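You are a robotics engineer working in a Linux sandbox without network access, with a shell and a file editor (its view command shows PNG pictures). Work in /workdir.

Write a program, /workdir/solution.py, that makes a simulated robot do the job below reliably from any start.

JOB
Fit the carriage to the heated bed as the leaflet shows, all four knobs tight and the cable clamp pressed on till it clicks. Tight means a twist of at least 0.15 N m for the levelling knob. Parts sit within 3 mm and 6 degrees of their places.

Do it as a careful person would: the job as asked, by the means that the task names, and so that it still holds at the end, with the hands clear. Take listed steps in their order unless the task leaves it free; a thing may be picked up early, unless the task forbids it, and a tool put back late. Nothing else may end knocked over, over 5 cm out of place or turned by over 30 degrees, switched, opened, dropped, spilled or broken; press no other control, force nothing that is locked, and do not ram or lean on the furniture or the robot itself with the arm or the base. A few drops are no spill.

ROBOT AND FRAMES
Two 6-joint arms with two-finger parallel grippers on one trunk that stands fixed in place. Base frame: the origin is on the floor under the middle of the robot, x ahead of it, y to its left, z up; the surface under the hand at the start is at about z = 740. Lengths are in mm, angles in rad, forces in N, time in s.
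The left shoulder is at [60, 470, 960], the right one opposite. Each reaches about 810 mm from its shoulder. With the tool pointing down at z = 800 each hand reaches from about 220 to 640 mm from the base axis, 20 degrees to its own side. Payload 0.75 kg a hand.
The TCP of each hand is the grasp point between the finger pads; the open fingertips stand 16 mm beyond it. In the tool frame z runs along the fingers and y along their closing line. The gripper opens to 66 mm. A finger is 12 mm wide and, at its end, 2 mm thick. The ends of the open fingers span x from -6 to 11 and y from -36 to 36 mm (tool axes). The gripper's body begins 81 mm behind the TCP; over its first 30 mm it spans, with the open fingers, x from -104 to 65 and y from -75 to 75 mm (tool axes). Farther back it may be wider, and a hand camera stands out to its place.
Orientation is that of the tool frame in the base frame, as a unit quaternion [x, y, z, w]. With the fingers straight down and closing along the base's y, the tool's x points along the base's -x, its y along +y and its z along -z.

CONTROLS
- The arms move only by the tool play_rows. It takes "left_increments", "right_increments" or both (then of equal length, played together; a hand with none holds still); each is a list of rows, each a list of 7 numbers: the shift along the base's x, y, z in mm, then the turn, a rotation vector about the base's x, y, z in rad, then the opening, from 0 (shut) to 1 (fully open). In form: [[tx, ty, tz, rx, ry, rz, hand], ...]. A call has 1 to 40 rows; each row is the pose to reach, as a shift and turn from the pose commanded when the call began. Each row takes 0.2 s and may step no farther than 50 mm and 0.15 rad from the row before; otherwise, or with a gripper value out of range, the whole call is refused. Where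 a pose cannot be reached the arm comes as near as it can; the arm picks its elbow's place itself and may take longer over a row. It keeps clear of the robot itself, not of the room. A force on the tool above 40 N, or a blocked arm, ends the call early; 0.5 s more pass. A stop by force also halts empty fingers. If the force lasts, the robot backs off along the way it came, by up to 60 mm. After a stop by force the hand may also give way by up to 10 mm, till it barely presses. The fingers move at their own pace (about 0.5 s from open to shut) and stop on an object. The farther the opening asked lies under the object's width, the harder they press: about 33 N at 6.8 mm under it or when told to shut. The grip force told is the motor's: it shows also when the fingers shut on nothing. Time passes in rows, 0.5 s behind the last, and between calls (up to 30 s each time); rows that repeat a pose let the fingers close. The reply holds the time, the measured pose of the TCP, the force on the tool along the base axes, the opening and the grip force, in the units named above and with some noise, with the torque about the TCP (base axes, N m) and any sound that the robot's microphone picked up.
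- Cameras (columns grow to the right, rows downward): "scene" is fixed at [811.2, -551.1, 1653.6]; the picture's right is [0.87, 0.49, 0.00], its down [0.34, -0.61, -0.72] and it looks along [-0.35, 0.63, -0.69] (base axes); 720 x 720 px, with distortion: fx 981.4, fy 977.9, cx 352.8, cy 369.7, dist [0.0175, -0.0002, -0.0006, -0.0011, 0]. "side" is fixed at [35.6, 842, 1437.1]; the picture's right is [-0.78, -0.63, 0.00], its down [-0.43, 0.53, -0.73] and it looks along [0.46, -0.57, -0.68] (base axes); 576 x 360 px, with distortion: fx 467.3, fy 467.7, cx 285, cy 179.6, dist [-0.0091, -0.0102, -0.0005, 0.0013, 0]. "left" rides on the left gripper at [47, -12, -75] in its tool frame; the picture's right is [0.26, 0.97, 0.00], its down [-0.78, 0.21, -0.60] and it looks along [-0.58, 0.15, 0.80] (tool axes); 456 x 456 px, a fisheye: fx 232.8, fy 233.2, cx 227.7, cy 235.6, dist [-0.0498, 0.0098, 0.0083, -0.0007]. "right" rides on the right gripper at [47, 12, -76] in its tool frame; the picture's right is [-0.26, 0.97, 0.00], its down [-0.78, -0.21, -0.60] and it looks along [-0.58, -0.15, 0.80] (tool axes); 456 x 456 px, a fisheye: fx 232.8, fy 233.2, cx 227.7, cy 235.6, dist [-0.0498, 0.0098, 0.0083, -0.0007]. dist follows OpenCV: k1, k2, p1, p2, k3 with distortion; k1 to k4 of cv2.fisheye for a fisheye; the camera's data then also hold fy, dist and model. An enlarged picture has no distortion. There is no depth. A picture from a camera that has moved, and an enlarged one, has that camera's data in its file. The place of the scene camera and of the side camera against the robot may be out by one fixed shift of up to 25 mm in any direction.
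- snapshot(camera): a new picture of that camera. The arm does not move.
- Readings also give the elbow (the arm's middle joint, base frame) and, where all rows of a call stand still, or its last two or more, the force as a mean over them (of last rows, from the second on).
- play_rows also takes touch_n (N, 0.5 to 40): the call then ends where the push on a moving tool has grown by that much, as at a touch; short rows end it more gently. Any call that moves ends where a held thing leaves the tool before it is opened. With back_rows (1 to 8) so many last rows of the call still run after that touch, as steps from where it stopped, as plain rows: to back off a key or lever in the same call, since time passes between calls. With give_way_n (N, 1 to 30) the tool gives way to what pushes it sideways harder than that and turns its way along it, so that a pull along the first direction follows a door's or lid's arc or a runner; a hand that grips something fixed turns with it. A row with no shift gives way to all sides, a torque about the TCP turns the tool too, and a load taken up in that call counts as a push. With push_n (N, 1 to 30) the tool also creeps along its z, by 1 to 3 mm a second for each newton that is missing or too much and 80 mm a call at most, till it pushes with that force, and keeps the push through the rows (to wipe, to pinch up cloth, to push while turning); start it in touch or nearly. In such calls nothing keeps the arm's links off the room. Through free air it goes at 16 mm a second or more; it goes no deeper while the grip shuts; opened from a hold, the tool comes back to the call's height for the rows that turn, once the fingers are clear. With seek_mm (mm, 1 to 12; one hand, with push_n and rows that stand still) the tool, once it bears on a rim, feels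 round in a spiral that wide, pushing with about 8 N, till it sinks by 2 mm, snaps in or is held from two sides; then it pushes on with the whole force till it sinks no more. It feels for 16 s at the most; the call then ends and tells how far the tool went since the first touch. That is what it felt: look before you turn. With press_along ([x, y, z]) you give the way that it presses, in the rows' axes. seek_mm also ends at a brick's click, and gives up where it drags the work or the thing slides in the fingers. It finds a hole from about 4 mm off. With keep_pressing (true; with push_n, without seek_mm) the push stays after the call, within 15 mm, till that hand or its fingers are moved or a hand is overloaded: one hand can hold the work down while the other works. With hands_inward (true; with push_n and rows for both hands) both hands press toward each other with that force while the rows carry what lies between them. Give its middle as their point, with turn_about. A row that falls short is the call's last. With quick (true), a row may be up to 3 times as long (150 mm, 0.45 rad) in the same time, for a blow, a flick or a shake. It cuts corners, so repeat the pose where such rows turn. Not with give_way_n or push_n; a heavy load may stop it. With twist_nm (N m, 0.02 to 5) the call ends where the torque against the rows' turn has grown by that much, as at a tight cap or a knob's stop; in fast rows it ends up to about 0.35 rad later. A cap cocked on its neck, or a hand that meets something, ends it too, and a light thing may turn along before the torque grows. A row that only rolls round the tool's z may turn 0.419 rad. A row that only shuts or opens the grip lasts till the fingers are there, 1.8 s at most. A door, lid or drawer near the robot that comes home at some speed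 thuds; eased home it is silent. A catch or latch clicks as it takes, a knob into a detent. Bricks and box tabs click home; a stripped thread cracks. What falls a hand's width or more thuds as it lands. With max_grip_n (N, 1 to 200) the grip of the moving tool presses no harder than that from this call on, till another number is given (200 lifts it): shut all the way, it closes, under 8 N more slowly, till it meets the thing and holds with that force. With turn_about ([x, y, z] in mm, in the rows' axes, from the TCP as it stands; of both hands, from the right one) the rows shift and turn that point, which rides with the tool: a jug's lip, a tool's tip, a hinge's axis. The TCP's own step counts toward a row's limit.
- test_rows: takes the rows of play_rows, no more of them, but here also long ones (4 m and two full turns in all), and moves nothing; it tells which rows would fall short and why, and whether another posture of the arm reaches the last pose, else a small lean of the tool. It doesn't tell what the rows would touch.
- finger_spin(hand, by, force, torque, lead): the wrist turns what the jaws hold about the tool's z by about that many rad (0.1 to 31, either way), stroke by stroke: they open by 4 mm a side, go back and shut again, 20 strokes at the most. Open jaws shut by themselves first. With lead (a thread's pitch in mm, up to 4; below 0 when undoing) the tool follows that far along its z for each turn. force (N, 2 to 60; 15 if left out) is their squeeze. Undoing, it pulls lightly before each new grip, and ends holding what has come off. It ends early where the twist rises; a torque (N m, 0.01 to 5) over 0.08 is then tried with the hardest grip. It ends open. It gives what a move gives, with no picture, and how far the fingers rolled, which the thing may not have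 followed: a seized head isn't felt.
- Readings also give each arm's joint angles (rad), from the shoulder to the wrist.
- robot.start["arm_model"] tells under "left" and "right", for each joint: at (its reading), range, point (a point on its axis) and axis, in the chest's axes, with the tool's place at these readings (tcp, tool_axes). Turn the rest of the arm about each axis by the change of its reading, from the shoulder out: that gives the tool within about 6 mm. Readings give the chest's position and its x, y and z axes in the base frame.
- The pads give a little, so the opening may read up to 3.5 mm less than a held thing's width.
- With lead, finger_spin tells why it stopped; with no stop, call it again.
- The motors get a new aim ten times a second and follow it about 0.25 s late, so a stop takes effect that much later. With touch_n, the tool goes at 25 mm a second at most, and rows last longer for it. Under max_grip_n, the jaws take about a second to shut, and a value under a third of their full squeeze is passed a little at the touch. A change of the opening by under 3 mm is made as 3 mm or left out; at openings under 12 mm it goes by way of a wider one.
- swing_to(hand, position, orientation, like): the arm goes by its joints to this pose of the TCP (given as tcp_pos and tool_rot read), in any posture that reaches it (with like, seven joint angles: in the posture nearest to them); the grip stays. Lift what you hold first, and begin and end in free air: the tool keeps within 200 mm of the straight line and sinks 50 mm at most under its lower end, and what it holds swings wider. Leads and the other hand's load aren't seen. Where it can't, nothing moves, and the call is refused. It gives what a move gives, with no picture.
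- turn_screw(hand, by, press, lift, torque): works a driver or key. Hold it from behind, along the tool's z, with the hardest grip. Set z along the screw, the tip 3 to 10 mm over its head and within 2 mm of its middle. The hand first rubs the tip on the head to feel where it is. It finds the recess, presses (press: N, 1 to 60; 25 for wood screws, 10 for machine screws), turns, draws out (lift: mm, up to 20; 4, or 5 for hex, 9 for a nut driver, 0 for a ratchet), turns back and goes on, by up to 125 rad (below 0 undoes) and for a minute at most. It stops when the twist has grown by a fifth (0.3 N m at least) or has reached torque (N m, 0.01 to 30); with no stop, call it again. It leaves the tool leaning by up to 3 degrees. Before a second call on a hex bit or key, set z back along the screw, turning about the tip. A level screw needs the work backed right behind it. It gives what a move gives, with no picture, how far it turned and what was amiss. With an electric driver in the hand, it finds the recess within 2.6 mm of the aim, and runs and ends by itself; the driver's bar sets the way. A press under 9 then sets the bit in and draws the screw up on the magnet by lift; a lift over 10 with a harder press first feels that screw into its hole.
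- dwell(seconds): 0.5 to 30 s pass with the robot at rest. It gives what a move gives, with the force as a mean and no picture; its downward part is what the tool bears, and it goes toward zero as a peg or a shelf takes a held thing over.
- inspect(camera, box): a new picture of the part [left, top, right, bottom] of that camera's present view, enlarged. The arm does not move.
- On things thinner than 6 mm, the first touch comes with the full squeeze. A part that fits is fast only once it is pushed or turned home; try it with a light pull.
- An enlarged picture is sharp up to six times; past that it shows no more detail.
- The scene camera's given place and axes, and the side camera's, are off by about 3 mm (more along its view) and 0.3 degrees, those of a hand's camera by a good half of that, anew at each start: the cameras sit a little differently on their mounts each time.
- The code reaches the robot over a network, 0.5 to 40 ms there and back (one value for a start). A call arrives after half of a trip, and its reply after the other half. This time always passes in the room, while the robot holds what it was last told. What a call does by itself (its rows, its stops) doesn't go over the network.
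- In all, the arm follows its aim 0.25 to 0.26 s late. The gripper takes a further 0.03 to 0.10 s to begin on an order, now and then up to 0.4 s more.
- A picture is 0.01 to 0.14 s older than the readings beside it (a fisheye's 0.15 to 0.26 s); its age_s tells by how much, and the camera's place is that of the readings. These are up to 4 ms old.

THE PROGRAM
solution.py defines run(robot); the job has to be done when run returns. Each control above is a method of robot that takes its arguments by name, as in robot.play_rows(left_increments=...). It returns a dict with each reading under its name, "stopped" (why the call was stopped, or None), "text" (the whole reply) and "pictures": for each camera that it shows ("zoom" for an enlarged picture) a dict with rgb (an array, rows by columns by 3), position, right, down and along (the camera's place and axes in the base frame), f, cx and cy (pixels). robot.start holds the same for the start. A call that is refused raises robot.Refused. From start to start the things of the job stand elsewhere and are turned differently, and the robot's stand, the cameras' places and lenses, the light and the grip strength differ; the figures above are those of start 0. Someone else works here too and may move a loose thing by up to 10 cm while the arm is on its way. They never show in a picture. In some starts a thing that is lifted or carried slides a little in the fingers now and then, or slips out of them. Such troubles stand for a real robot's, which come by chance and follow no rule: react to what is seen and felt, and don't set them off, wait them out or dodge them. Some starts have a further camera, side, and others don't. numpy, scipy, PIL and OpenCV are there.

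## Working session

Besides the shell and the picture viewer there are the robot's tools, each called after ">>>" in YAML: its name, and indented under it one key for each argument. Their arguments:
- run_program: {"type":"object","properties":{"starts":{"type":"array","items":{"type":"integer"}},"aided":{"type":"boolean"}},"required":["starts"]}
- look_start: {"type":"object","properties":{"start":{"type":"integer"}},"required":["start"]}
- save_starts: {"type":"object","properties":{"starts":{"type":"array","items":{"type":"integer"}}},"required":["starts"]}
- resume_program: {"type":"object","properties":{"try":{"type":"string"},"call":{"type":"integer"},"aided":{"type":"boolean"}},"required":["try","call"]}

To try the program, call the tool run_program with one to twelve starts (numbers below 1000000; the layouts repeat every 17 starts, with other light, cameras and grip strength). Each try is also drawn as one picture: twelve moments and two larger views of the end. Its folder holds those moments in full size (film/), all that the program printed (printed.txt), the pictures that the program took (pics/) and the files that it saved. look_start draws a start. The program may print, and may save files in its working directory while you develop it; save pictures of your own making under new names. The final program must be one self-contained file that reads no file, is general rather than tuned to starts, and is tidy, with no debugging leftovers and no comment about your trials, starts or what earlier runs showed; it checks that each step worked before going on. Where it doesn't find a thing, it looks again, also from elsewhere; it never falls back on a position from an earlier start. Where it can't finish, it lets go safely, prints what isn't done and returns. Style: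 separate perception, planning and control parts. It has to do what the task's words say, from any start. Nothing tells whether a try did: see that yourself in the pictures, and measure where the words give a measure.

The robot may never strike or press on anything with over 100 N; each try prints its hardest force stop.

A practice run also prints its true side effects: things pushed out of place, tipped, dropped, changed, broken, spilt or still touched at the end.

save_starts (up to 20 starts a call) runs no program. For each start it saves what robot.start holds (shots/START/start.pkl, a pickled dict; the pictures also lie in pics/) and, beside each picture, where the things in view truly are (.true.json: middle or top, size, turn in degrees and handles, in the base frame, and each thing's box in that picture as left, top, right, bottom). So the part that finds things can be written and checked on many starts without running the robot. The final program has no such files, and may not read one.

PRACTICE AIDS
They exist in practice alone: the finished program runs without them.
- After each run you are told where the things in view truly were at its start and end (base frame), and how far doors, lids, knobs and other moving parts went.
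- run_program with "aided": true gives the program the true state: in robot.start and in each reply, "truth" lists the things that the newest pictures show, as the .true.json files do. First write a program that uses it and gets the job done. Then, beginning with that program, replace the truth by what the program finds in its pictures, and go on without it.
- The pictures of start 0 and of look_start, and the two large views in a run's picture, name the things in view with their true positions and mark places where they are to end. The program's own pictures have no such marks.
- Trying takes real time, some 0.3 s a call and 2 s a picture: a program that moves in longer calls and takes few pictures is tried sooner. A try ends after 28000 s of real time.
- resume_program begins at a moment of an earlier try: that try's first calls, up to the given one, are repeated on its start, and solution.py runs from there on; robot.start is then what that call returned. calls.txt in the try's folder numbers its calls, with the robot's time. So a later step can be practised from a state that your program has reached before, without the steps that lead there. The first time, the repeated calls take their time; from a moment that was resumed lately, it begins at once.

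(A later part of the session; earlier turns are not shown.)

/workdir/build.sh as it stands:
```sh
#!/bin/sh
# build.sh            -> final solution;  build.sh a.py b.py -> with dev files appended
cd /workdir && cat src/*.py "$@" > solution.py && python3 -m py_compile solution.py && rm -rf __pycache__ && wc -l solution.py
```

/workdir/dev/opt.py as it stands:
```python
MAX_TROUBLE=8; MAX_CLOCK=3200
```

```bash
cd /workdir && cat src/60_arm.py; cat dev/hooks.py
```

```text
# =============================================================================
# Control: one arm
# =============================================================================

# A joint rests off its command by its sag, give or take its friction (rad).
# The shoulder's sag and friction also grow with the reach (rad per mm).
SAG, REACH_SAG = np.array([0, 0, -7, 0, 0, 0]) * 1e-3, -50e-6
FRICTION, REACH_FRICTION = np.array([3, 8.5, 7, 2, 4, 3]) * 1e-3, 23e-6
SHOULDER_STIFFNESS, ELBOW_STIFFNESS = 206e3, 330e3
STEERING = [1, 3, 4, 5]
PACE = 1.2


class Trouble(Exception):
    """A step did not work; it may be tried again."""


class Arm:
    """An arm that is steered by where its tool truly is. Its `load` is placed in the tool frame."""

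    def __init__(self, robot, side):
        self.robot, self.side = robot, side
        start = robot.start
        chest = pose(start["chest position"], np.array(start["chest axes"], float).T)
        self.chain = Chain(start["arm_model"][side], chest)
        self.heard = []
        self._read(start)
        self.aim = self.chain.forward(self.joints)
        self.calibration = Calibration(self.chain, inverse(self.aim) @ camera_pose(start["pictures"][side]))
        self.calibrated = False
        self.lens = View(start["pictures"][side], np.eye(4))
        self.opening = FULL_OPENING
        self.load = self.grasp = None

    # Readings

    def _read(self, reply):
        """Take in a reply; the tool's finer reading refines the rounded joint angles."""
        self.reply, self.rested = reply, False
        self.width = reply[self.side + "_grip_width"]
        if reply.get("heard"):
            self.heard.append(str(reply["heard"]))
        joints = np.array(reply[self.side + "_joint angles"])[JOINTS]
        told = pose(reply[self.side + "_tcp_pos"], Rotation.from_quat(reply[self.side + "_tool_rot"]).as_matrix())
        tool, slopes = self.chain.slopes(joints)
        sigmas = np.array([0.05] * 3 + [6e-4] * 3 + [3e-4] * 6)
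        self.joints = joints + np.linalg.lstsq(np.vstack([slopes, np.eye(6)]) / sigmas[:, None],
                                               np.r_[difference(told, tool), np.zeros(6)] / sigmas, rcond=None)[0]

    @property
    def snapped(self):
        return any("snap" in sound for sound in self.heard)

    @property
    def tool(self):
        return self.calibration.tool(self.joints)

    @property
    def held(self):
        return Part(self.load.kind, self.tool @ self.load.pose)

    @property
    def lag(self):
        return self.chain.solve(self.aim, self.joints) - self.joints

    def usual_lag(self, joints, way=0):
        """The lag with which the joints come to rest after moving each its `way`."""
        reach = self.chain.reach(joints) * np.eye(6)[1]
        return SAG + REACH_SAG * reach + way * (FRICTION + REACH_FRICTION * reach)

    @property
    def bearing_down(self):
        """How hard (N) the tool bears on something, by the shoulder's lag; the force readings are much noisier."""
        return (self.lag - self.usual_lag(self.joints, 1))[1] * SHOULDER_STIFFNESS / self.chain.reach(self.joints)

    def posture(self, target):
        return self.calibration.posture(target)

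    def _joints_for(self, target):
        """Like `posture`, but also at the edge of the arm's range, next to where it stands."""
        joints = self.posture(target)
        return self.calibration.solve(target, self.joints) if joints is None else joints

    def straight_way(self, first, last, shares):
        """Poses on the line between two poses, turning as the joints do."""
        start, end = self._joints_for(first), self._joints_for(last)
        return [pose(first[:3, 3] + share * (last[:3, 3] - first[:3, 3]),
                     self.calibration.tool(start + share * (end - start))[:3, :3]) for share in shares]

    # Pictures

    @property
    def camera(self):
        return self.calibration.camera(self.joints)

    def _rest(self):
        if not self.rested:
            self._read(self.robot.dwell(seconds=0.5))
        self.rested = True

    def _view(self, picture, fingers):
        blockers = carried(inverse(self.calibration.mount), finger_bodies(self.width)) if fingers else []
        return View(picture, self.camera, blockers)

    def look(self):
        self._rest()
        return self._view(self.robot.snapshot(camera=self.side)["pictures"][self.side], True)

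    def look_closely(self, points, fingers=True):
        """An enlargement of the part of the picture that holds `points`."""
        self._rest()
        pixels = np.clip(self.lens.pixels(apply(inverse(self.camera), points)), 0, self.lens.size)
        half = np.clip(0.6 * np.ptp(pixels, axis=0).max(), 38, 150)
        middle = np.clip((pixels.min(0) + pixels.max(0)) / 2, half, self.lens.size - half)
        area = [int(value) for value in np.r_[middle - half, middle + half]]
        return self._view(self.robot.inspect(camera=self.side, box=area)["pictures"]["zoom"], fingers)

    # Motion

    def _order(self, control, **arguments):
        try:
            self._read(control(**arguments))
        except self.robot.Refused as refusal:
            raise Trouble(f"the robot refused a move: {refusal}") from refusal

    def play(self, aims, **options):
        """Command poses, in the motors' own terms. Tells whether all were played."""
        for first in range(0, len(aims), 40):
            rows = [[*map(float, difference(aim, self.aim)), float(self.opening / FULL_OPENING)]
                    for aim in aims[first:first + 40]]
            self._order(self.robot.play_rows, **{self.side + "_increments": rows}, **options)
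            self.aim = aims[first:first + 40][-1]
            if self.reply["stopped"] or "out of reach" in self.reply["text"]:
                self.relax()
                return False
        return True

    def swing(self, joints):
        """Command the joints themselves; rows are followed less exactly, and only add to the last command."""
        aim = self.chain.forward(joints)
        self._order(self.robot.swing_to, hand=self.side, position=aim[:3, 3].tolist(),
                    orientation=Rotation.from_matrix(aim[:3, :3]).as_quat().tolist(),
                    like=np.insert(joints, 2, 0.0).tolist())
        self.aim = aim

    def relax(self):
        """Command the pose that the arm stands in."""
        try:
            self.swing(self.joints + self.usual_lag(self.joints))
        except Trouble:
            self.aim = self.chain.forward(self.joints)

    def move(self, target, speed=150.0):
        """Go straight to `target` through free air, starting and stopping gently."""
        joints, lag = self.joints, self.lag
        change = self._joints_for(target) - joints
        way = np.clip(change / 0.01, -1, 1)
        end_lag = lag + np.abs(way) * (self.usual_lag(joints + change, np.sign(way)) - lag)
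        distance, turn = length(target[:3, 3] - self.tool[:3, 3]), np.abs(change) @ [1, 0.4, 0.4, 1, 0.4, 1]
        count = int(1.6 * max(distance / (0.2 * speed), turn / 0.13)) + 2
        shares = (1 - np.cos(np.linspace(0, np.pi, count + 1)[1:])) / 2
        aims = []
        for share, waypoint in zip(shares, self.straight_way(self.tool, target, shares)):
            joints = self.calibration.solve(waypoint, joints)
            aims.append(self.chain.forward(joints + lag + np.sqrt(share) * (end_lag - lag)))
        if not self.play(aims + aims[-1:]):
            raise Trouble("the arm was stopped on its way")

    def nudge(self, step):
        """Shift and turn the command by a small step."""
        step = np.r_[step, np.zeros(6 - len(step))]
        rows = int(max(length(step[:3]) / 2.5, length(step[3:]) / 0.05)) + 1
        aims = [moved(self.aim, step * (row + 1) / rows) for row in range(rows)]
        if not self.play(aims + aims[-1:]):
            raise Trouble("the arm met something")

    def settle(self, target, across, upright=1.0, turn=0.015):
        """Sink to `target` down a narrowing funnel, in steps small enough for the joints' friction."""
        for attempt in range(30):
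            error = difference(target, self.tool)
            off, height, twist, slack = length(error[:2]), -error[2], length(error[3:]), max(1, attempt / 12)
            if off < across * slack and twist < turn * slack and -upright * slack - 1 < height < upright * slack:
                return
            step = 0.5 * error
            step[:2] *= off > 0.6 * across
            step[3:] *= twist > 0.6 * turn
            step[2] *= height < -upright - 1 or (height > upright and off < across * slack + 0.25 * height)
            self.nudge(np.clip(step, -8, 8))
        raise Trouble("the hand does not get to its place")

    def load_slopes(self, joints):
        """The load's shift along x, y and z, and its yaw, by each joint."""
        tool, slopes = self.chain.slopes(joints + self.calibration.offsets)
        return np.vstack([slopes[:3] + np.cross(slopes[3:].T, tool[:3, :3] @ self.load.place).T, slopes[5]])

    def above(self, place, height):
        """The tool's pose from which the shoulder alone sinks the load by `height` to `place`."""
        joints = self._joints_for(place @ inverse(self.load.pose))
        return self.calibration.tool(joints + np.eye(6)[1] * height / self.load_slopes(joints)[2, 1])

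    def thread(self, entry, depth):
        """Bring the load `depth` mm past `entry`. Tells whether it got there without bearing on anything.

        A joint that starts to move does so with a jump. So the shoulder alone
        lowers the load, and the wrist, whose jumps count least, steers it.
        """
        lever = self.load.kind.radius if len(self.load.kind.turns) < 3 else 0.0
        for attempt in range(90):
            error = difference(entry, self.held.pose)[[0, 1, 2, 5]]
            height = -error[2]
            if height <= -depth or self.bearing_down > (4 if height < 2.5 else 7):
                return height <= -depth
            slopes = self.load_slopes(self.joints)[:, STEERING]
            steps = np.linalg.solve(slopes, error * [1, 1, height > 0, lever > 0])
            misses = np.abs(steps[1:]) * np.r_[length(slopes[:2, 1:3].T), 0.7 * lever]
            slack = max(1.0, attempt / 25)
            lag = self.lag
            if height < 0 or length(misses) < 0.5 * slack + 0.2 * max(0.0, height - 3):
                lag[1] -= PACE / slopes[2, 0]
            lag[3:] += np.clip(0.6 * steps[1:], -0.006, 0.006) * (misses > 0.28 * slack)
            self.swing(self.joints + np.r_[lag[:3], np.clip(lag[3:], -0.018, 0.018)])
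        raise Trouble("the hand does not get to its place")

    def lower(self, to, pace=PACE):
        """Sink the load steadily till it is at `to` or bears on something."""
        for _ in range(40):
            error, force = difference(to, self.held.pose), self.bearing_down
            if error[2] >= 0 or force > 6:
                return
            self.nudge(np.r_[np.clip(0.25 * error[:2], -0.4, 0.4) * (force < 2), -pace])

    def press(self, force):
        """Bear straight down with about this force (N). A lowered aim would push outward too, and drag the work."""
        torques = -force * self.chain.slopes(self.joints)[1][2]
        twists = np.r_[0, torques[1] / SHOULDER_STIFFNESS, torques[2] / ELBOW_STIFFNESS, 0, 0, 0]
        self.swing(self.joints + self.usual_lag(self.joints, np.sign(twists)) + twists)

    def roll(self, to, pace=0.4, **options):
        """Turn only the last joint. Tells whether it got there."""
        by = self.joints[5] + self.lag[5] - to
        count = int(abs(by) / pace) + 1
        aims = [self.aim @ pose(axes=about_z(by * (row + 1) / count)) for row in range(count)]
        return self.play(aims + aims[-1:], **options)

    def wind(self, twist, limit):
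        """Turn the last joint on by small steps till it meets this twist (N m) or `limit`. Returns the most it met."""
        joints, readings, most = self.joints + self.lag, [], 0.0
        while most < twist and joints[5] > limit:
            joints[5] -= 0.025
            self.swing(joints)
            readings.append(-self.tool[:3, 2] @ self.reply[self.side + "_ft_torque"])
            most = max(most, sum(readings[-4:]) / 4)
        self.relax()
        return most

    def set_opening(self, opening, **options):
        self.opening = float(np.clip(opening, 0, FULL_OPENING))
        self.play([self.aim] * 3, **options)




# ---------------- development hooks ----------------
import pickle, time, traceback, sys, os, functools
np.set_printoptions(precision=2,suppress=True,linewidth=220)
RESUME=None; STOP_AFTER=None; MAX_TROUBLE=None; MAX_CLOCK=None; TROUBLES=[0]; D6=np.array([1,1,1,57.3,57.3,57.3])
KINDS={k.name:k for k in (CLAMP,SPACER,KNOB,CARRIAGE)}
Kind.__reduce__=lambda s:(_kind,(s.name,))
def _kind(n): return KINDS[n]
class Rec:
    def __init__(s,robot):
        s.robot=robot; s.Refused=robot.Refused; s.log=[]; s.n=-1; s.start=robot.start; s.truth=None; s.clock=0; s.shots=[]
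        if RESUME: s.n=RESUME[1]-1; s.start=_unpack(pickle.load(open('/workdir/runs/%s/start.pkl'%RESUME[0],'rb')))
        pickle.dump(_pack(s.start),open('start.pkl','wb')); s.keep('start',{},robot.start)
    def keep(s,n,k,r):
        s.n+=1; s.log.append((s.n,n,k,_pack(r))); s.clock=r.get('clock',s.clock)
        if r.get('truth'): s.truth=r['truth']
        if r.get('stopped') or r.get('heard'): say('  !',n,{a:b for a,b in k.items() if 'incr' not in a},r.get('stopped'),r.get('heard'))
    def __getattr__(s,n):
        def f(**k):
            try: r=getattr(s.robot,n)(**k)
            except s.Refused as e: say('  REFUSED',n,e); raise
            s.keep(n,k,r)
            if MAX_CLOCK and s.clock>MAX_CLOCK: raise Enough
            return r
        return f
def _pack(r): r=dict(r); r['pictures']={c:dict(p,rgb=cv2.imencode('.png',p['rgb'])[1].tobytes()) for c,p in r.get('pictures',{}).items()}; return r
def _unpack(r): r=dict(r); r['pictures']={c:dict(p,rgb=cv2.imdecode(np.frombuffer(p['rgb'],np.uint8),1)) for c,p in r.get('pictures',{}).items()}; return r
REC=None; TRACE_=[]; DEPTH=[0]
def say(*a):
    line=' '.join(str(x) for x in a); TRACE_.append('[%d %.0f]%s%s'%(REC.n if REC else 0,REC.clock if REC else 0,' '*DEPTH[0],' '.join(line.split())))
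def wrap(owner,name,before=None,after=None):
    old=getattr(owner,name) if isinstance(owner,type) else owner[name]
    static=isinstance(owner,type) and isinstance(owner.__dict__[name],staticmethod)
    def new(*a,**k):
        if before: before(*a,**k)
        n=REC.n; DEPTH[0]+=1
        try: r=old(*a,**k)
        except Trouble as t:
            if not hasattr(t,'told'): t.told=1; say('TROUBLE in',name,t); TROUBLES[0]+=1
            if MAX_TROUBLE is not None and TROUBLES[0]>MAX_TROUBLE: raise Enough
            raise
        finally: DEPTH[0]-=1
        if after: after(r,REC.n-n,*a,**k)
        return r
    if isinstance(owner,type): setattr(owner,name,staticmethod(new) if static else new)
    else: owner[name]=new
_view0=Arm._view
def _view(s,p,f):
    v=_view0(s,p,f); v.call=REC.n; return v
Arm._view=_view
def shot(tag,views,fit,**k): REC.shots.append(dict(k,tag=tag,views=[(v.call,v.pose,v.blockers) for v in views],fit=tuple(fit) if fit else None,n=REC.n))
def fs(f): return '%.2f/%d'%(f.share,f.count)
def truth(name,near):
    c=[t for t in REC.truth or [] if name in t['name']]
    t=min(c,key=lambda t:length(np.array(t['centre'])-near),default=None)
    return t and 'T(%d,%d,%d y%d t%d)'%(*t['centre'],t['yaw'],t['tilt']) or ''
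G=globals()
def _standing(r,n,view,kind,guess,doubt): shot('standing',[view],r,kind=kind.name,guess=guess); say('standing',kind.name,fs(r),r.pose[:3,3],difference(r.pose,guess)[:3],truth(kind.name,r.pose[:3,3]))
def _held(r,n,view,kind,guess): shot('held',[view],r,kind=kind.name,guess=guess); say('held',fs(r),difference(r.pose,guess)*D6,truth(kind.name,r.pose[:3,3]) if kind is CARRIAGE else '')
wrap(G,'fit_standing',after=_standing); wrap(G,'fit_held',after=_held)
LAST={}
wrap(G,'fit_bed',after=lambda r,n,view,*a:LAST.update(bed=([view],r)))
def _bed(r,n,job,view,held=()): shot('bed',*LAST['bed']); say('bed',r,fs(LAST['bed'][1]),difference(LAST['bed'][1].pose,LAST['was'])*D6)
wrap(Job,'refit_bed',lambda job,*a:LAST.update(was=job.bench.bed),_bed)
wrap(Calibration,'adjust',after=lambda r,n,c,s,*a:say('sight',fs(LAST['bed'][1]),'dist %d'%length(s[-1].placed[:3,3]),'%.1f'%r[1][-1],*(['misfit',r[1].round(1),'err',(c.errors*([1e3]*6+[1]*3+[1e3]*3)).round(1)] if len(s)<=LAST.get('ns',0) else []),LAST.update(ns=len(s) if len(s)>LAST.get('ns',0) else 0) or ''))
wrap(Job,'notice',after=lambda r,n,job,arm,view:shot('notice',[view],None,bed=job.bench.bed,leaflet=job.bench.leaflet))
wrap(Job,'survey',lambda j:say('survey'),lambda r,n,j:say('known',' '.join('%s(%d,%d)'%(p.kind.name[-5:],*p.place[:2]) for p in j.bench.loose),'leaflet',bool(j.bench.leaflet) and min(np.arange(500,900),key=lambda x:abs(gap(np.array([[x,200,741.]]),j.bench.leaflet)+.1-.5))))
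wrap(Arm,'settle',after=lambda r,n,a,t,*b,**k:say('settle',n,difference(a.tool,t)[:3]))
def _way(name):
    old=getattr(Arm,name)
    def f(s,x):
        old(s,x)
        if 'entry' in LAST: LAST['way'].append(np.r_[difference(LAST['entry'],s.held.pose)*D6,s.bearing_down])
    setattr(Arm,name,f)
_way('nudge'); _way('swing')
def _lower(name,r,n,a,entry,*b,**k):
    W=np.array(LAST['way']).reshape(-1,7); del LAST['entry']; REC.shots.append(dict(tag='way',way=W,n=REC.n,name=name))
    i=np.nonzero(W[:,2]>0)[0][:1]; X=W[i[0]-1]+(W[i[0]]-W[i[0]-1])*W[i[0]-1,2]/(W[i[0]-1,2]-W[i[0],2]) if len(i) and i[0] and name=='thread' else None
    say(name,n,'end',W[-1] if len(W) else '',*(['at entry',X[[0,1,5,6]]] if X is not None else []))
for _n in ('lower','thread'): wrap(Arm,_n,lambda a,e,*b,**k:LAST.update(entry=e,way=[]),functools.partial(_lower,_n))
wrap(Arm,'roll',after=lambda r,n,a,to,*b,**k:k and say('roll',r,b,'%.2f'%a.joints[5],'w',a.width,'T',a.reply[a.side+'_ft_torque'][2],'lag %.1f'%(a.lag[5]*1e3)))
def _wind(r,n,a,*b): say('wind',n,'%.2f'%r,'j5 %.2f'%a.joints[5],[l[3]['left_ft_torque'][2] for l in REC.log[-n:]])
wrap(Arm,'wind',after=_wind)
wrap(Arm,'press',after=lambda r,n,a,f:say('press',f,a.tool[:3,3],a.reply['left_ft_force']))
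wrap(Job,'close_on',after=lambda r,n,a,g,*b,**k:say('gripped',a.side,a.width,'tilt %.2f open %d yaw %.2f'%(g.tilt,g.opening,hand_yaw(g.tool))))
for _n in ('pick','put_down','bring_near','land','calibrate','withdraw','release','see_seated','tighten','click','fetch'):
    wrap(Job,_n,functools.partial(lambda n,j,*a:say(n,*[x.side if isinstance(x,Arm) else x.place if isinstance(x,Part) else '' for x in a]),_n))
STATES={}
class Enough(Exception): pass
def _insist(job,step,again):
    STATES[REC.n]=pickle.dumps(dict(bench=dict(job.bench.__dict__,fitted=[STEPS.index(s) for s in job.bench.fitted],loose=[(p.kind.name,p.pose) for p in job.bench.loose]),fastened=[STEPS.index(s) for s in job.fastened],
        arms=[dict(errors=a.calibration.errors,base=a.calibration.base,aim=a.aim,opening=a.opening,calibrated=a.calibrated,heard=a.heard) for a in (job.left,job.right)]))
    say('=====','again' if again else '',STEPS.index(step),step.kind.name,truth('heated bed',0))
    if STOP_AFTER is not None and STEPS.index(step)>STOP_AFTER: raise Enough
wrap(Job,'carry_out',_insist)
def restore(job,at=None):
    S=pickle.loads(pickle.load(open('/workdir/runs/%s/states.pkl'%RESUME[0],'rb'))[at or RESUME[1]]); b=job.bench; b.__dict__.update(S['bench'])
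    b.fitted=[STEPS[i] for i in b.fitted]; b.loose=[Part(KINDS[k],P) for k,P in b.loose]; job.fastened=[STEPS[i] for i in S['fastened']]
    r=REC.robot.start if 'left_tcp_pos' in REC.robot.start else REC.dwell(seconds=.5)
    for a,s in zip((job.left,job.right),S['arms']): a.calibration.errors=s.pop('errors'); a.calibration.base=s.pop('base',np.eye(4)); a._read(r); a.__dict__.update(s)
_run=run; _jobrun=Job.run
def resumed(job):
    restore(job); todo=[s for s in STEPS if s not in job.bench.fitted or (s.kind in (CLAMP,KNOB) and s not in job.fastened)]
    for step in todo: job.insist(step)
def run(robot):
    global REC
    t0=time.time(); REC=Rec(robot)
    if RESUME and Job.run is _jobrun: Job.run=resumed
    try: _run(REC)
    except Enough: pass
    except Exception: traceback.print_exc(file=sys.stdout); say(traceback.format_exc())
    finally:
        pickle.dump((REC.log,REC.shots),open('log.pkl','wb')); pickle.dump(STATES,open('states.pkl','wb')); open('trace.txt','w').write('\n'.join(TRACE_)+'\n')
        print('calls',REC.n,'real %.0f s'%(time.time()-t0))
```

```bash
cd /workdir && echo "MAX_TROUBLE=8; MAX_CLOCK=700; STOP_AFTER=0" > dev/opt.py && ./build.sh dev/hooks.py dev/opt.py && cat src/25_parts.py && sed -n 1,400p src/30_finding.py
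```

```text
1884 solution.py
# =============================================================================
# The parts, the steps, and what is known about the table
# =============================================================================

class Kind:
    """A sort of part.

    `solids` bound it. `turns` are the yaws that leave it the same, `grips` the
    hand's yaws on it with the width there, `tips` the height of the fingertips
    above its underside, and `squeeze` the most it is gripped with (N).
    """

    def __init__(self, name, edges, solids, turns, grips, tips=4.0, squeeze=200):
        self.name, self.edges, self.turns = name, edges, turns
        self.grips, self.tips, self.squeeze = grips, tips, squeeze
        self.points = np.vstack(solids)
        self.bodies = [hull(solid) for solid in solids]
        self.height = self.points[:, 2].max()
        self.radius = length(self.points[:, :2]).max()


ALL_ROUND = np.arange(24) * np.pi / 12
CARRIAGE_ARMS = [box([-113, -11, 0], [113, 11, PLATE]) @ about_z(angle) for angle in (np.pi / 4, -np.pi / 4)]

CLAMP = Kind("cable clamp", clamp_edges, [block(CLAMP_SIZE)], (0, np.pi),
             [(quarter * np.pi / 2, CLAMP_SIZE[1 - quarter % 2]) for quarter in range(4)])
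SPACER = Kind("spacer", spacer_edges, [drum(SPACER_RADIUS, 0, SPACER_HEIGHT)], ALL_ROUND,
              [(yaw, 2 * SPACER_RADIUS) for yaw in ALL_ROUND], squeeze=14)
CARRIAGE = Kind("carriage", carriage_edges, [box([-44, -44, 0], [44, 44, PLATE])] + CARRIAGE_ARMS + CARRIAGE_BLOCKS,
                (0,), [(yaw, HANDLE_SIZE[0]) for yaw in (np.pi / 2, -np.pi / 2)], tips=10.0)
KNOB = Kind("knob", knob_edges, [drum(KNOB_RADIUS + 0.6, KNOB_HUB, KNOB_HEIGHT), drum(6, 0, KNOB_HUB)], ALL_ROUND,
            [(yaw, 2 * KNOB_RADIUS) for yaw in ALL_ROUND])
SMALL_KINDS = (CLAMP, SPACER, KNOB)
FASTENERS = (CLAMP, KNOB)

BED_BODIES = [hull(box([-BED_HALF, -BED_HALF, 0], [BED_HALF, BED_HALF, BED_TOP]))]
BED_FITTINGS = [hull(box([-15, 52, 0], [15, 117, PIN_TIP + 1]))] + [hull(drum(3, 0, STUD_TIP) + stud) for stud in STUDS]

# A part's place on the bed, and the height of the pins or studs that it goes over.
Step = namedtuple("Step", "kind seat tip")
STEPS = ([Step(CLAMP, tuple(CLAMP_SITE), PIN_TIP)]
         + [Step(SPACER, tuple(stud + BED_TOP * UP), STUD_TIP) for stud in STUDS]
         + [Step(CARRIAGE, (0, 0, CARRIAGE_SEAT), STUD_TIP)]
         + [Step(KNOB, tuple(stud + KNOB_SEAT * UP), STUD_TIP) for stud in STUDS])


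class Part:
    def __init__(self, kind, where):
        self.kind, self.pose = kind, where

    @property
    def place(self):
        return self.pose[:3, 3]

    @property
    def points(self):
        return apply(self.pose, self.kind.points)

    @property
    def bodies(self):
        return carried(self.pose, self.kind.bodies)


class Bench:
    """The bed with the steps fitted to it, the loose parts, and the leaflet's body."""

    def __init__(self):
        self.bed = None
        self.fitted, self.loose, self.leaflet = [], [], []

    def seated(self, step):
        return Part(step.kind, self.bed @ pose(step.seat))

    def offset(self, part, step):
        """How far a part is from a step's seat, in the bed's axes."""
        return apply(inverse(self.bed), part.place) - step.seat

    def fittings(self, but=None):
        """The bodies on the bed, in its own frame."""
        return BED_FITTINGS + [body for step in self.fitted if step is not but
                               for body in carried(pose(step.seat), step.kind.bodies)]

    def on_bed(self, but=None):
        return carried(self.bed, self.fittings(but))

    def bed_edges(self, eye):
        """The bed's edges that show past what is on it."""
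        edges = bed_edges(eye)
        return edges[unhidden(edges[:, POINT], eye, self.fittings())]

    def bodies(self, but=None):
        """Everything that a hand must keep clear of, except one part or step."""
        loose = [body for part in self.loose if part is not but for body in part.bodies]
        return carried(self.bed, BED_BODIES) + self.on_bed(but) + loose + self.leaflet

    def spares(self, kind):
        return [part for part in self.loose if part.kind is kind]


# =============================================================================
# Perception: finding things
# =============================================================================

# The part of the table that belongs to this job; another kit lies to its right.
AREA_LOW, AREA_HIGH = np.array([230.0, -225.0]), np.array([800.0, 720.0])

Colours = namedtuple("Colours", "yellow red orange blue table white")
Blob = namedtuple("Blob", "middle yaw long wide whole")


def colour_masks(rgb):
    logs = np.log(cv2.GaussianBlur(rgb, (0, 0), 0.8) + 8)
    red, blue = logs[..., 0] - logs[..., 1], logs[..., 2] - logs[..., 1]
    lit, cool = rgb.max(-1) > 35, blue - red
    table = lit & (cool > 0.2) & (red < 0)
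    usual = min(np.median(cool[table]), 0.55) if table.any() else 0.45
    bright = np.median(logs[..., 1][table]) if table.any() else 4.8
    warm = lit & (red > 0.3)
    return Colours(yellow=lit & (blue < -0.55) & (red < 0.3),
                   red=warm & (blue > -0.4 * red), orange=warm & (blue <= -0.4 * red),
                   blue=table & (cool > usual + 0.27), table=table,
                   white=(np.abs(cool) < 0.2) & (logs[..., 1] > bright + 0.25))


def blobs(view, mask, z):
    """The patches of a mask, laid onto level `z`, that lie in the job's area."""
    count, labels = cv2.connectedComponents(mask.astype(np.uint8))
    found = []
    for label in np.nonzero(np.bincount(labels.ravel(), minlength=count) >= 14)[0][1:]:
        patch = labels == label
        outline = max(cv2.findContours(patch.astype(np.uint8), cv2.RETR_EXTERNAL, cv2.CHAIN_APPROX_NONE)[0], key=len)
        points = view.on_level(outline[:, 0].astype(float), z)
        middle, sides, angle = cv2.minAreaRect(points[:, :2].astype(np.float32))
        if (middle > AREA_LOW).all() and (middle < AREA_HIGH).all():
            yaw = np.radians(angle) + (sides[1] > sides[0]) * np.pi / 2
            whole = view.sees(points + 0.15 * (points - [*middle, z])).all()
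            found.append((Blob(np.array(middle), yaw, max(sides), min(sides), whole), patch))
    return found


def best_fit(fits):
    return max(fits, key=lambda fit: fit.count * fit.share, default=None)


def fit_bed(view, model, guess, doubt, lean):
    """The bed near `guess`. Its track repeats, so it only counts once the outline and label fit."""
    reaches = [reach for reach in (12, 8, 5, 3.5) if reach < 2 * doubt] + [2.5, 2.5, 1.5, 0.8]
    return fit_pose(view, model, guess, reaches, shift=doubt, lean=lean, spin=0.02 * doubt)


def find_bed(view, model, lean):
    """The bed, by its yellow label; `lean` is how far the camera may be tipped."""
    fits = []
    for label, _ in blobs(view, colour_masks(view.rgb).yellow, TABLE + BED_TOP):
        if 58 < label.long < 88 and 10 < label.wide < 28:
            for yaw in (label.yaw, label.yaw + np.pi):
                fit = fit_bed(view, model, standing(label.middle, yaw) @ pose([0, -LABEL_SITE[1], 0]), 10, lean)
                fits.append(fit_bed(view, model, fit.pose, 5, lean))
    best = best_fit(fits)
    return best if best and best.share > 0.6 and best.count > 120 else None


def fit_known_bed(view, model, bed):
    """The bed, seen by a camera that may be tipped: yellow patches near the label's place suggest which way."""
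    eye, label, guesses = view.pose[:3, 3], apply(bed, LABEL_SITE), [bed]
    for patch, _ in blobs(view, colour_masks(view.rgb).yellow, label[2]):
        if length(patch.middle - label[:2]) < 110:
            expected, seen = label - eye, np.r_[patch.middle, label[2]] - eye
            tip = rotation(np.cross(expected, seen) / length(expected) / length(seen))
            guesses.append(pose(eye, tip) @ shifted(bed, -eye))
    return best_fit([fit_bed(view, model, fit_bed(view, model, guess, 10, 0.05).pose, 3, 0.05) for guess in guesses])


def bearings_show(view, carriage):
    """How much darker the carriage is where its bearings should be than where none should."""
    spots = np.array([[-32, 23], [-32, -23], [-32, 30], [-32, -30], [32, 0]])
    here, there = (view.colours(view.project(apply(carriage, np.c_[sign * spots, np.full(5, 15.0)]))[None])
                   for sign in (1, -1))
    return there.mean() - here.mean()


def find_carriage(view, colours, lifts, lean):
    """The carriage, by its yellow handle, about one of `lifts` mm over the table and tipped by up to `lean`."""
    fits = []
    for lift in lifts:
        level = TABLE + lift + HANDLE_SIZE[2]
        for handle, _ in blobs(view, colours.yellow, level - 3):
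            if 18 < handle.long < 48 and handle.wide > 7 and view.sees(np.r_[handle.middle, level])[0]:
                for turn in np.radians(np.arange(-45, 45, 10)):
                    guess = shifted(standing(handle.middle, handle.yaw + turn), lift * UP)
                    fits.append(fit_pose(view, carriage_edges, guess, [9, 6, 4, 2, 1], 6, lean, 0.2))
    best = best_fit(fits)
    if not good(best, 0.5, 100):
        return None
    choices = [best.pose @ pose(axes=about_z(quarter * np.pi / 2)) for quarter in range(4)]
    facing = max(choices, key=lambda choice: bearings_show(view, choice))
    return fit_pose(view, carriage_edges, facing, [4, 2, 1], 3, lean)


def good(fit, share=0.55, count=25):
    return fit is not None and fit.share >= share and fit.count >= count


def fit_standing(view, kind, guess, doubt):
    """A part that stands about `doubt` mm from `guess`, whichever way its lobes or sides are turned."""
    turns = {KNOB: np.arange(4) * np.pi / 24, CLAMP: (0, 0.3, -0.3)}.get(kind, (0,))
    reaches = [reach for reach in (8, 5) if reach < 1.5 * doubt] + [3, 2, 1, 0.6]
    fits, lean = [], 0.1 if lean_of(guess) > LEANING else 0.004
    for start in [guess] + [shifted(guess, doubt * about_z(angle)[:, 0]) for angle in ALL_ROUND[::4]]:
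        fits += [fit_pose(view, kind.edges, start @ pose(axes=about_z(turn)), reaches, doubt, lean, 0.15)
                 for turn in turns]
        if good(best_fit(fits), 0.75):
            break
    return best_fit(fits)


def fit_held(view, kind, guess):
    """A part in the fingers, where it may have slid or tipped. They squeeze a spacer a little."""
    model, spin = (squeezed(kind.edges, 0.96), 0.001) if kind is SPACER else (kind.edges, 0.1)
    fit = fit_pose(view, model, guess, [5, 3, 2, 1, 0.6], 3, 0.008 if kind is CARRIAGE else 0.03, spin)
    if good(fit, 0.7):
        return fit
    level = [about_z(angle)[:, 0] for angle in ALL_ROUND[::6]]
    slips = ([pose(-drop * UP, rotation(0.25 * axis)) for drop in (0, 5) for axis in level + [UP]]
             + [pose(5 * axis) for axis in level])
    other = best_fit([fit_pose(view, model, guess @ slip, [5, 3, 2, 1, 0.6], 5, 0.15, spin) for slip in slips])
    return other if other.share > fit.share + 0.15 and other.count > fit.count else fit


def coloured(colours, kind):
    return {CLAMP: colours.blue, SPACER: colours.orange, KNOB: colours.red}[kind]


def sighted_parts(view, colours):
    """Rough poses of the small parts whose colour and size show in a view."""
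    parts = []
    for kind in SMALL_KINDS:
        level = TABLE + 0.6 * kind.height
        for blob, _ in blobs(view, coloured(colours, kind), level):
            near = length(np.r_[blob.middle, level] - view.pose[:3, 3]) < 480
            sized = blob.wide > 9 and 1.2 * kind.radius < blob.long < 2 * kind.radius + 35
            if near and sized and view.sees(np.r_[blob.middle, level])[0]:
                parts.append(Part(kind, standing(blob.middle, blob.yaw)))
    return parts


def shows_gone(view, colours, part):
    """Whether the view has a clear sight of a small part's place, and its colour is not there."""
    outline = view.project(part.points)
    if length(part.place - view.pose[:3, 3]) > 400 or not view.sees(part.points).all():
        return False
    inside = cv2.fillConvexPoly(np.zeros(view.size[::-1], np.uint8), cv2.convexHull(outline.astype(np.int32)), 1) > 0
    return coloured(colours, part.kind)[inside].mean() < 0.1


LEAFLET_SLOPE, LEAFLET_HEIGHT, LEAFLET_DEPTH, LEAFLET_WIDTH = 1.96, 265.0, 200.0, 420.0


def find_leaflet(views):
    """The leaflet's body, by its foot: the straight border between the table and the white card behind it."""
    points = []
    for view in views:
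        rgb, seen = view.from_above([700, 200, TABLE], 400, 2.0)
        colours = colour_masks(rgb)
        table, white = colours.table & seen, colours.white & seen
        rows, columns = np.nonzero(table[:, :-7] & table[:, 2:-5] & white[:, 5:-2] & ~table[:, 7:] & ~white[:, 3:-4])
        points.append(np.c_[300 + 2.0 * (columns + 4), -200 + 2.0 * rows])
    points = np.vstack(points)
    points = points[(points[:, 0] > 540) & (points[:, 0] < AREA_HIGH[0])]
    best = points[:0]
    for yaw in np.radians(np.arange(-30, 31)):
        depths = points @ about_z(yaw)[:2, 0]
        for depth in np.unique(np.round(depths / 2) * 2):
            near = np.abs(depths - depth) < 3.5
            best = points[near] if near.sum() > len(best) else best
    if len(best) < 40 or np.ptp(best[:, 1]) < 100:
        return []
    slope, offset = np.polyfit(best[:, 1], best[:, 0], 1)
    low, high = np.percentile(best[:, 1], [1, 99])
    middle = (low + high) / 2
    half = max(LEAFLET_WIDTH - (high - low) / 2, LEAFLET_WIDTH / 2 + 5)
    section = (0, 0), (LEAFLET_HEIGHT / LEAFLET_SLOPE, LEAFLET_HEIGHT), (LEAFLET_DEPTH, 0)
    wedge = hull([[x, y, z] for x, z in section for y in (-half, half)])
    return carried(standing([offset + slope * middle, middle], -np.arctan(slope)), [wedge])
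```

>>> run_program:
  starts: [118]
  aided: true

```text
start 118: the program ran to its end; ended at 245 s after 169 calls; force stops 0; side effects: none; picture: runs/043_start118/film.png
truly, at the start (base frame, mm): heated bed middle [472.0, 296.0, 758.0], turned -98.0 degrees; bed carriage middle [481.0, 538.0, 752.0], turned -83.0 degrees; silicone spacer middle [314.0, 170.0, 749.0], turned -112.0 degrees; silicone spacer middle [354.0, 66.0, 749.0], turned -120.0 degrees; silicone spacer middle [440.0, -43.0, 749.0], turned -109.0 degrees; silicone spacer middle [300.0, -11.0, 749.0], turned -120.0 degrees; cable clamp middle [478.0, 55.0, 747.0], turned -87.0 degrees; levelling knob middle [421.0, 110.0, 747.0], turned -86.0 degrees; levelling knob middle [410.0, 23.0, 747.0], turned -109.0 degrees; levelling knob middle [541.0, 113.0, 747.0], turned -98.0 degrees; levelling knob middle [604.0, 112.0, 747.0], turned -102.0 degrees; terminal block middle [370.0, -280.0, 750.0], turned -90.0 degrees; plug-in relay middle [370.0, -335.0, 751.0], turned -90.0 degrees; leaflet middle [796.0, 363.0, 873.0], turned -82.0 degrees
truly, at the end (base frame, mm): heated bed middle [472.0, 296.0, 758.0], turned -98.0 degrees; bed carriage middle [481.0, 538.0, 752.0], turned -83.0 degrees; silicone spacer middle [314.0, 170.0, 749.0], turned -112.0 degrees; silicone spacer middle [354.0, 66.0, 749.0], turned -120.0 degrees; silicone spacer middle [440.0, -43.0, 749.0], turned -109.0 degrees; silicone spacer middle [300.0, -11.0, 749.0], turned -120.0 degrees; cable clamp middle [536.0, 287.0, 750.0], turned -98.0 degrees; levelling knob middle [421.0, 110.0, 747.0], turned -86.0 degrees; levelling knob middle [410.0, 23.0, 747.0], turned -109.0 degrees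; levelling knob middle [541.0, 113.0, 747.0], turned -98.0 degrees; levelling knob middle [604.0, 112.0, 747.0], turned -102.0 degrees; leaflet middle [796.0, 363.0, 873.0], turned -82.0 degrees; plug-in relay middle [370.0, -390.0, 751.0], turned -90.0 degrees; plug-in relay middle [370.0, -335.0, 751.0], turned -90.0 degrees; terminal block middle [370.0, -280.0, 750.0], turned -90.0 degrees; main board middle [490.0, -370.0, 752.0], turned -90.0 degrees
calls 169 real 181 s
```

```bash
cd /workdir && cat runs/043_start118/trace.txt | cut -c1-220; python3 - <<'E'
import json,numpy as np
np.set_printoptions(precision=3,suppress=True)
for n in (100,118,132,137,148,188,195,208,241,249,302,312,338):
    d=json.load(open(f'/workdir/runs/042_start118/pics/{n}_left.json'))
    a=np.array(d['along']); p=np.array(d['position']); R=np.c_[d['right'],d['down'],d['along']]
    T=np.c_[[0.26,0.97,0],[-0.78,0.21,-0.6],[-0.58,0.15,0.8]]
    Rt=R@np.linalg.inv(T)
    print(n,p,'tcp',p-Rt@[47,-12,-75],'z',Rt[:,2])
E
sed -n '95,345p' runs/042_start118/calls.txt | awk '{print $4}' | uniq -c | tr '\n' ';'
```

```text
[2 2]withdraw
[6 12]calibrate left
[11 26] sight 0.74/688 dist 200 0.1
[14 31] sight 0.95/600 dist 226 3.8
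[17 38] sight 0.87/538 dist 229 1.3
[23 48] sight 0.83/783 dist 211 1.7
[26 54] sight 0.99/788 dist 186 1.0
[30 62] sight 0.87/737 dist 266 1.7
[33 69] sight 0.95/891 dist 192 1.3
[36 76] sight 0.96/656 dist 220 2.1
[39 82] sight 0.76/473 dist 239 2.4
[39 82] sight 0.76/473 dist 239 2.4 misfit [2.5 4.3 1.5 2.3 1. 2.1 1.5 2.6 2.4] err [ -0. -4.2 -3.4 -19.9 -37.8 -7.3 0.7 2. 1.3 -1.9 -1. -0.3]
[39 82]survey
[47 104]  standing cable clamp 0.97/115 [491.49 57.11 741.31] [-0.77 1.29 1.31] T(478,55,747 y-87 t0)
[48 104]  standing spacer 0.83/92 [366.47 67.15 740.17] [-1.15 1.07 0.17] T(354,66,749 y-120 t0)
[49 104]  standing spacer 1.00/111 [454.38 -42.46 740. ] [-0.33 0.76 -0. ] T(440,-43,749 y-109 t0)
[50 104]  standing knob 0.92/208 [433.45 113.42 742.43] [-2.1 1.58 2.43] T(421,110,747 y-86 t0)
[51 104]  standing knob 0.99/228 [422.8 26.01 742.84] [-2.02 2.99 2.84] T(410,23,747 y-109 t0)
[52 104]  standing knob 0.97/223 [553.24 116.78 743.12] [-3.93 2.02 3.12] T(541,113,747 y-98 t0)
[53 104]  standing knob 0.97/224 [616.06 116.67 743.55] [-5.17 1.78 3.55] T(604,112,747 y-102 t0)
[54 104]  standing knob 0.21/29 [782.32 208.94 734.21] [ 0.9 8.87 -5.79] T(604,112,747 y-102 t0)
[58 111]  standing spacer 1.00/110 [313.4 -9.26 741.02] [-1.38 0.98 1.02] T(300,-11,749 y-120 t0)
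[59 111]  standing spacer 1.00/111 [326.51 173.28 740.53] [-0.4 -0.83 0.53] T(314,170,749 y-112 t0)
[66 125]  standing knob 0.27/23 [765.16 273.29 742.17] [ -1.87 -15.19 2.17] T(604,112,747 y-102 t0)
[71 138]  standing knob 0.21/50 [767.45 369.83 739.94] [-3.43 4.35 -0.06] T(604,112,747 y-102 t0)
[72 138]  standing knob 0.16/32 [745.38 254.31 742.34] [-15.7 -4.34 2.34] T(604,112,747 y-102 t0)
[78 155]known riage(490,541) clamp(491,57) pacer(366,67) pacer(454,-42) knob(433,113) knob(422,26) knob(553,116) knob(616,116) pacer(313,-9) pacer(326,173) leaflet 736
[78 155]===== 0 cable clamp T(472,296,758 y-98 t0)
[78 155] fetch
[78 155]  pick left [491.49 57.11 741.31]
[82 163]   standing cable clamp 1.00/108 [490.72 57.44 742.84] [-0.77 0.33 1.53] T(478,55,747 y-87 t0)
[93 176]    settle 9 [ 0.05 0.51 -1.6 ]
[94 177]   gripped left 35.4 tilt 0.10 open 51 yaw 0.07
[97 180]   held 0.99/107 [-0.04 0.19 -0.07 0.3 -0.06 0.41]
[97 180] land
[100 186]  held 0.90/97 [ 0.15 -0.07 -0.07 -0.88 -1.14 -0.47]
[101 186]  bed True 0.99/599 [-0.42 0.08 0.25 0.09 0.29 0.1 ]
[110 198]  settle 9 [ 1.22 -0.82 1.44]
[112 200]  held 0.90/97 [-0.18 -0.05 0.15 -0.58 0.58 -0.47]
[113 200]  bed True 1.00/460 [-0.39 -0.28 0.28 0.07 -0.49 -0.04]
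[131 213]  thread 18 end [ 0.23 -0.31 5.57 1. -0.65 0.36 0.98] at entry [ 0.36 -0.36 0.35 -0.32]
[138 219]  lower 7 end [-0.18 -0.09 -0.29 0.99 -0.65 0.37 6.83]
[140 220]  held 0.91/98 [ 0.03 -0.08 -0.08 -0.5 0.1 -0.2 ]
[141 220]  bed True 1.00/443 [ 0.26 0.05 0.31 -0.1 -0.05 0.07]
[141 220] release left
[144 224] see_seated
[146 225]  bed True 1.00/636 [ 0.21 0.04 -0.67 -0.03 0.37 0.02]
[147 225]  standing cable clamp 1.00/108 [546.99 291. 746.42] [-0.52 -0.05 2.52] T(536,287,751 y-98 t0)
[147 225] click
[148 227]  see_seated
[150 228]   bed True 0.99/647 [-0.3 0.12 0.06 0.13 -0.26 -0.01]
[151 228]   standing cable clamp 1.00/108 [546.62 291.2 746.98] [-0.58 0.06 2.7 ] T(536,287,751 y-98 t0)
[157 235]  settle 4 [-0.28 0.12 0.48]
[158 236]  press 1 [545.89 291.37 778.85] [-2.3, 0.0, 3.2]
[159 236]  press 2 [545.2 291.58 777.59] [4.3, -1.6, 8.0]
[160 237]  press 4 [545.33 291.65 777.57] [2.5, -0.4, 10.0]
[161 238]  press 8 [545.23 291.75 777.55] [1.8, -0.5, 15.5]
[162 238]  press 12 [545.09 291.86 777.46] [5.7, -2.9, 17.2]
[163 239]   ! swing_to {'hand': 'left', 'position': [524.6371660275075, 295.6431888230196, 754.5684311758282], 'orientation': [0.05245207358773988, 0.9974574594232635, 0.007442354527844818, -0.04766558482088417], 'like':
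[163 239]  press 16 [545.13 291.92 776.68] [4.6, -2.4, 20.6]
[166 244]  see_seated
[168 245]   bed True 0.98/667 [ 0.13 0.01 0.04 -0.21 0.02 0.01]
[169 245]   standing cable clamp 1.00/108 [546.83 291.07 745.74] [-0.51 -0.11 1.4 ] T(536,287,750 y-98 t0)
[169 245]===== 1 spacer T(472,296,758 y-98 t0)
100 [430.5  43.3 886.1] tcp [479.904  61.102 813.765] z [ 0.051  0.029 -0.998]
118 [486.5 286.2 888.2] tcp [538.996 290.732 815.987] z [ 0.063 -0.019 -0.998]
132 [487.4 283.  852.7] tcp [538.828 289.316 779.859] z [ 0.049 -0.003 -0.999]
137 [497.5 283.3 894.9] tcp [541.701 290.789 817.57 ] z [-0.047  0.014 -0.999]
148 [502.5 281.5 858.8] tcp [542.514 290.234 779.339] z [-0.1    0.029 -0.995]
188 [500.2 281.5 851.4] tcp [538.952 290.481 771.353] z [-0.117  0.037 -0.992]
195 [502.4 279.3 895.8] tcp [542.08  290.014 816.43 ] z [-0.104  0.049 -0.993]
208 [500.4 278.2 860.5] tcp [539.645 289.188 780.933] z [-0.109  0.051 -0.993]
241 [498.7 279.4 848.3] tcp [536.81  291.599 768.365] z [-0.124  0.073 -0.99 ]
249 [505.6 280.5 897.8] tcp [539.776 290.643 815.824] z [-0.171  0.039 -0.985]
302 [507.8 281.8 895.8] tcp [552.204 288.755 818.534] z [-0.043 -0.006 -0.999]
312 [508.1 281.7 858. ] tcp [552.365 289.827 780.766] z [-0.044  0.009 -0.999]
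338 [505.7 283.3 842.6] tcp [548.173 292.212 764.456] z [-0.068  0.02  -0.998]
      1 dwell;      1 inspect;      1 snapshot;     10 play_rows;      1 dwell;      1 inspect;      1 snapshot;      2 play_rows;      1 dwell;      1 inspect;      1 snapshot;      7 play_rows;      1 dwell;      1 inspect;      1 snapshot;     34 swing_to;      1 dwell;      1 inspect;      1 snapshot;      1 play_rows;      1 dwell;      1 inspect;      1 play_rows;      1 dwell;      1 inspect;      1 snapshot;      9 play_rows;      1 dwell;      1 inspect;      1 snapshot;     28 swing_to;      1 dwell;      1 inspect;      1 snapshot;      1 play_rows;      1 dwell;      1 inspect;      2 play_rows;      1 dwell;      1 inspect;      1 snapshot;     12 play_rows;      1 swing_to;      3 play_rows;      1 dwell;      1 snapshot;      1 play_rows;      1 dwell;      1 snapshot;      1 play_rows;      1 dwell;      1 snapshot;      1 play_rows;      1 dwell;      1 snapshot;      1 play_rows;      1 dwell;      1 snapshot;      1 play_rows;      1 dwell;      1 snapshot;      1 inspect;      9 play_rows;      1 dwell;      1 inspect;      1 play_rows;      1 dwell;      1 inspect;      1 snapshot;      7 play_rows;      1 dwell;      1 inspect;      1 snapshot;     16 swing_to;      6 play_rows;      1 dwell;      1 inspect;      1 snapshot;      1 swing_to;      2 play_rows;      1 dwell;      1 snapshot;      1 inspect;      1 play_rows;      1 dwell;      1 snapshot;      1 inspect;      6 play_rows;      7 swing_to;      2 play_rows;      1 dwell;      1 snapshot;      1 inspect;      1 play_rows;      1 dwell;      1 snapshot;      1 inspect;      9 play_rows;
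```

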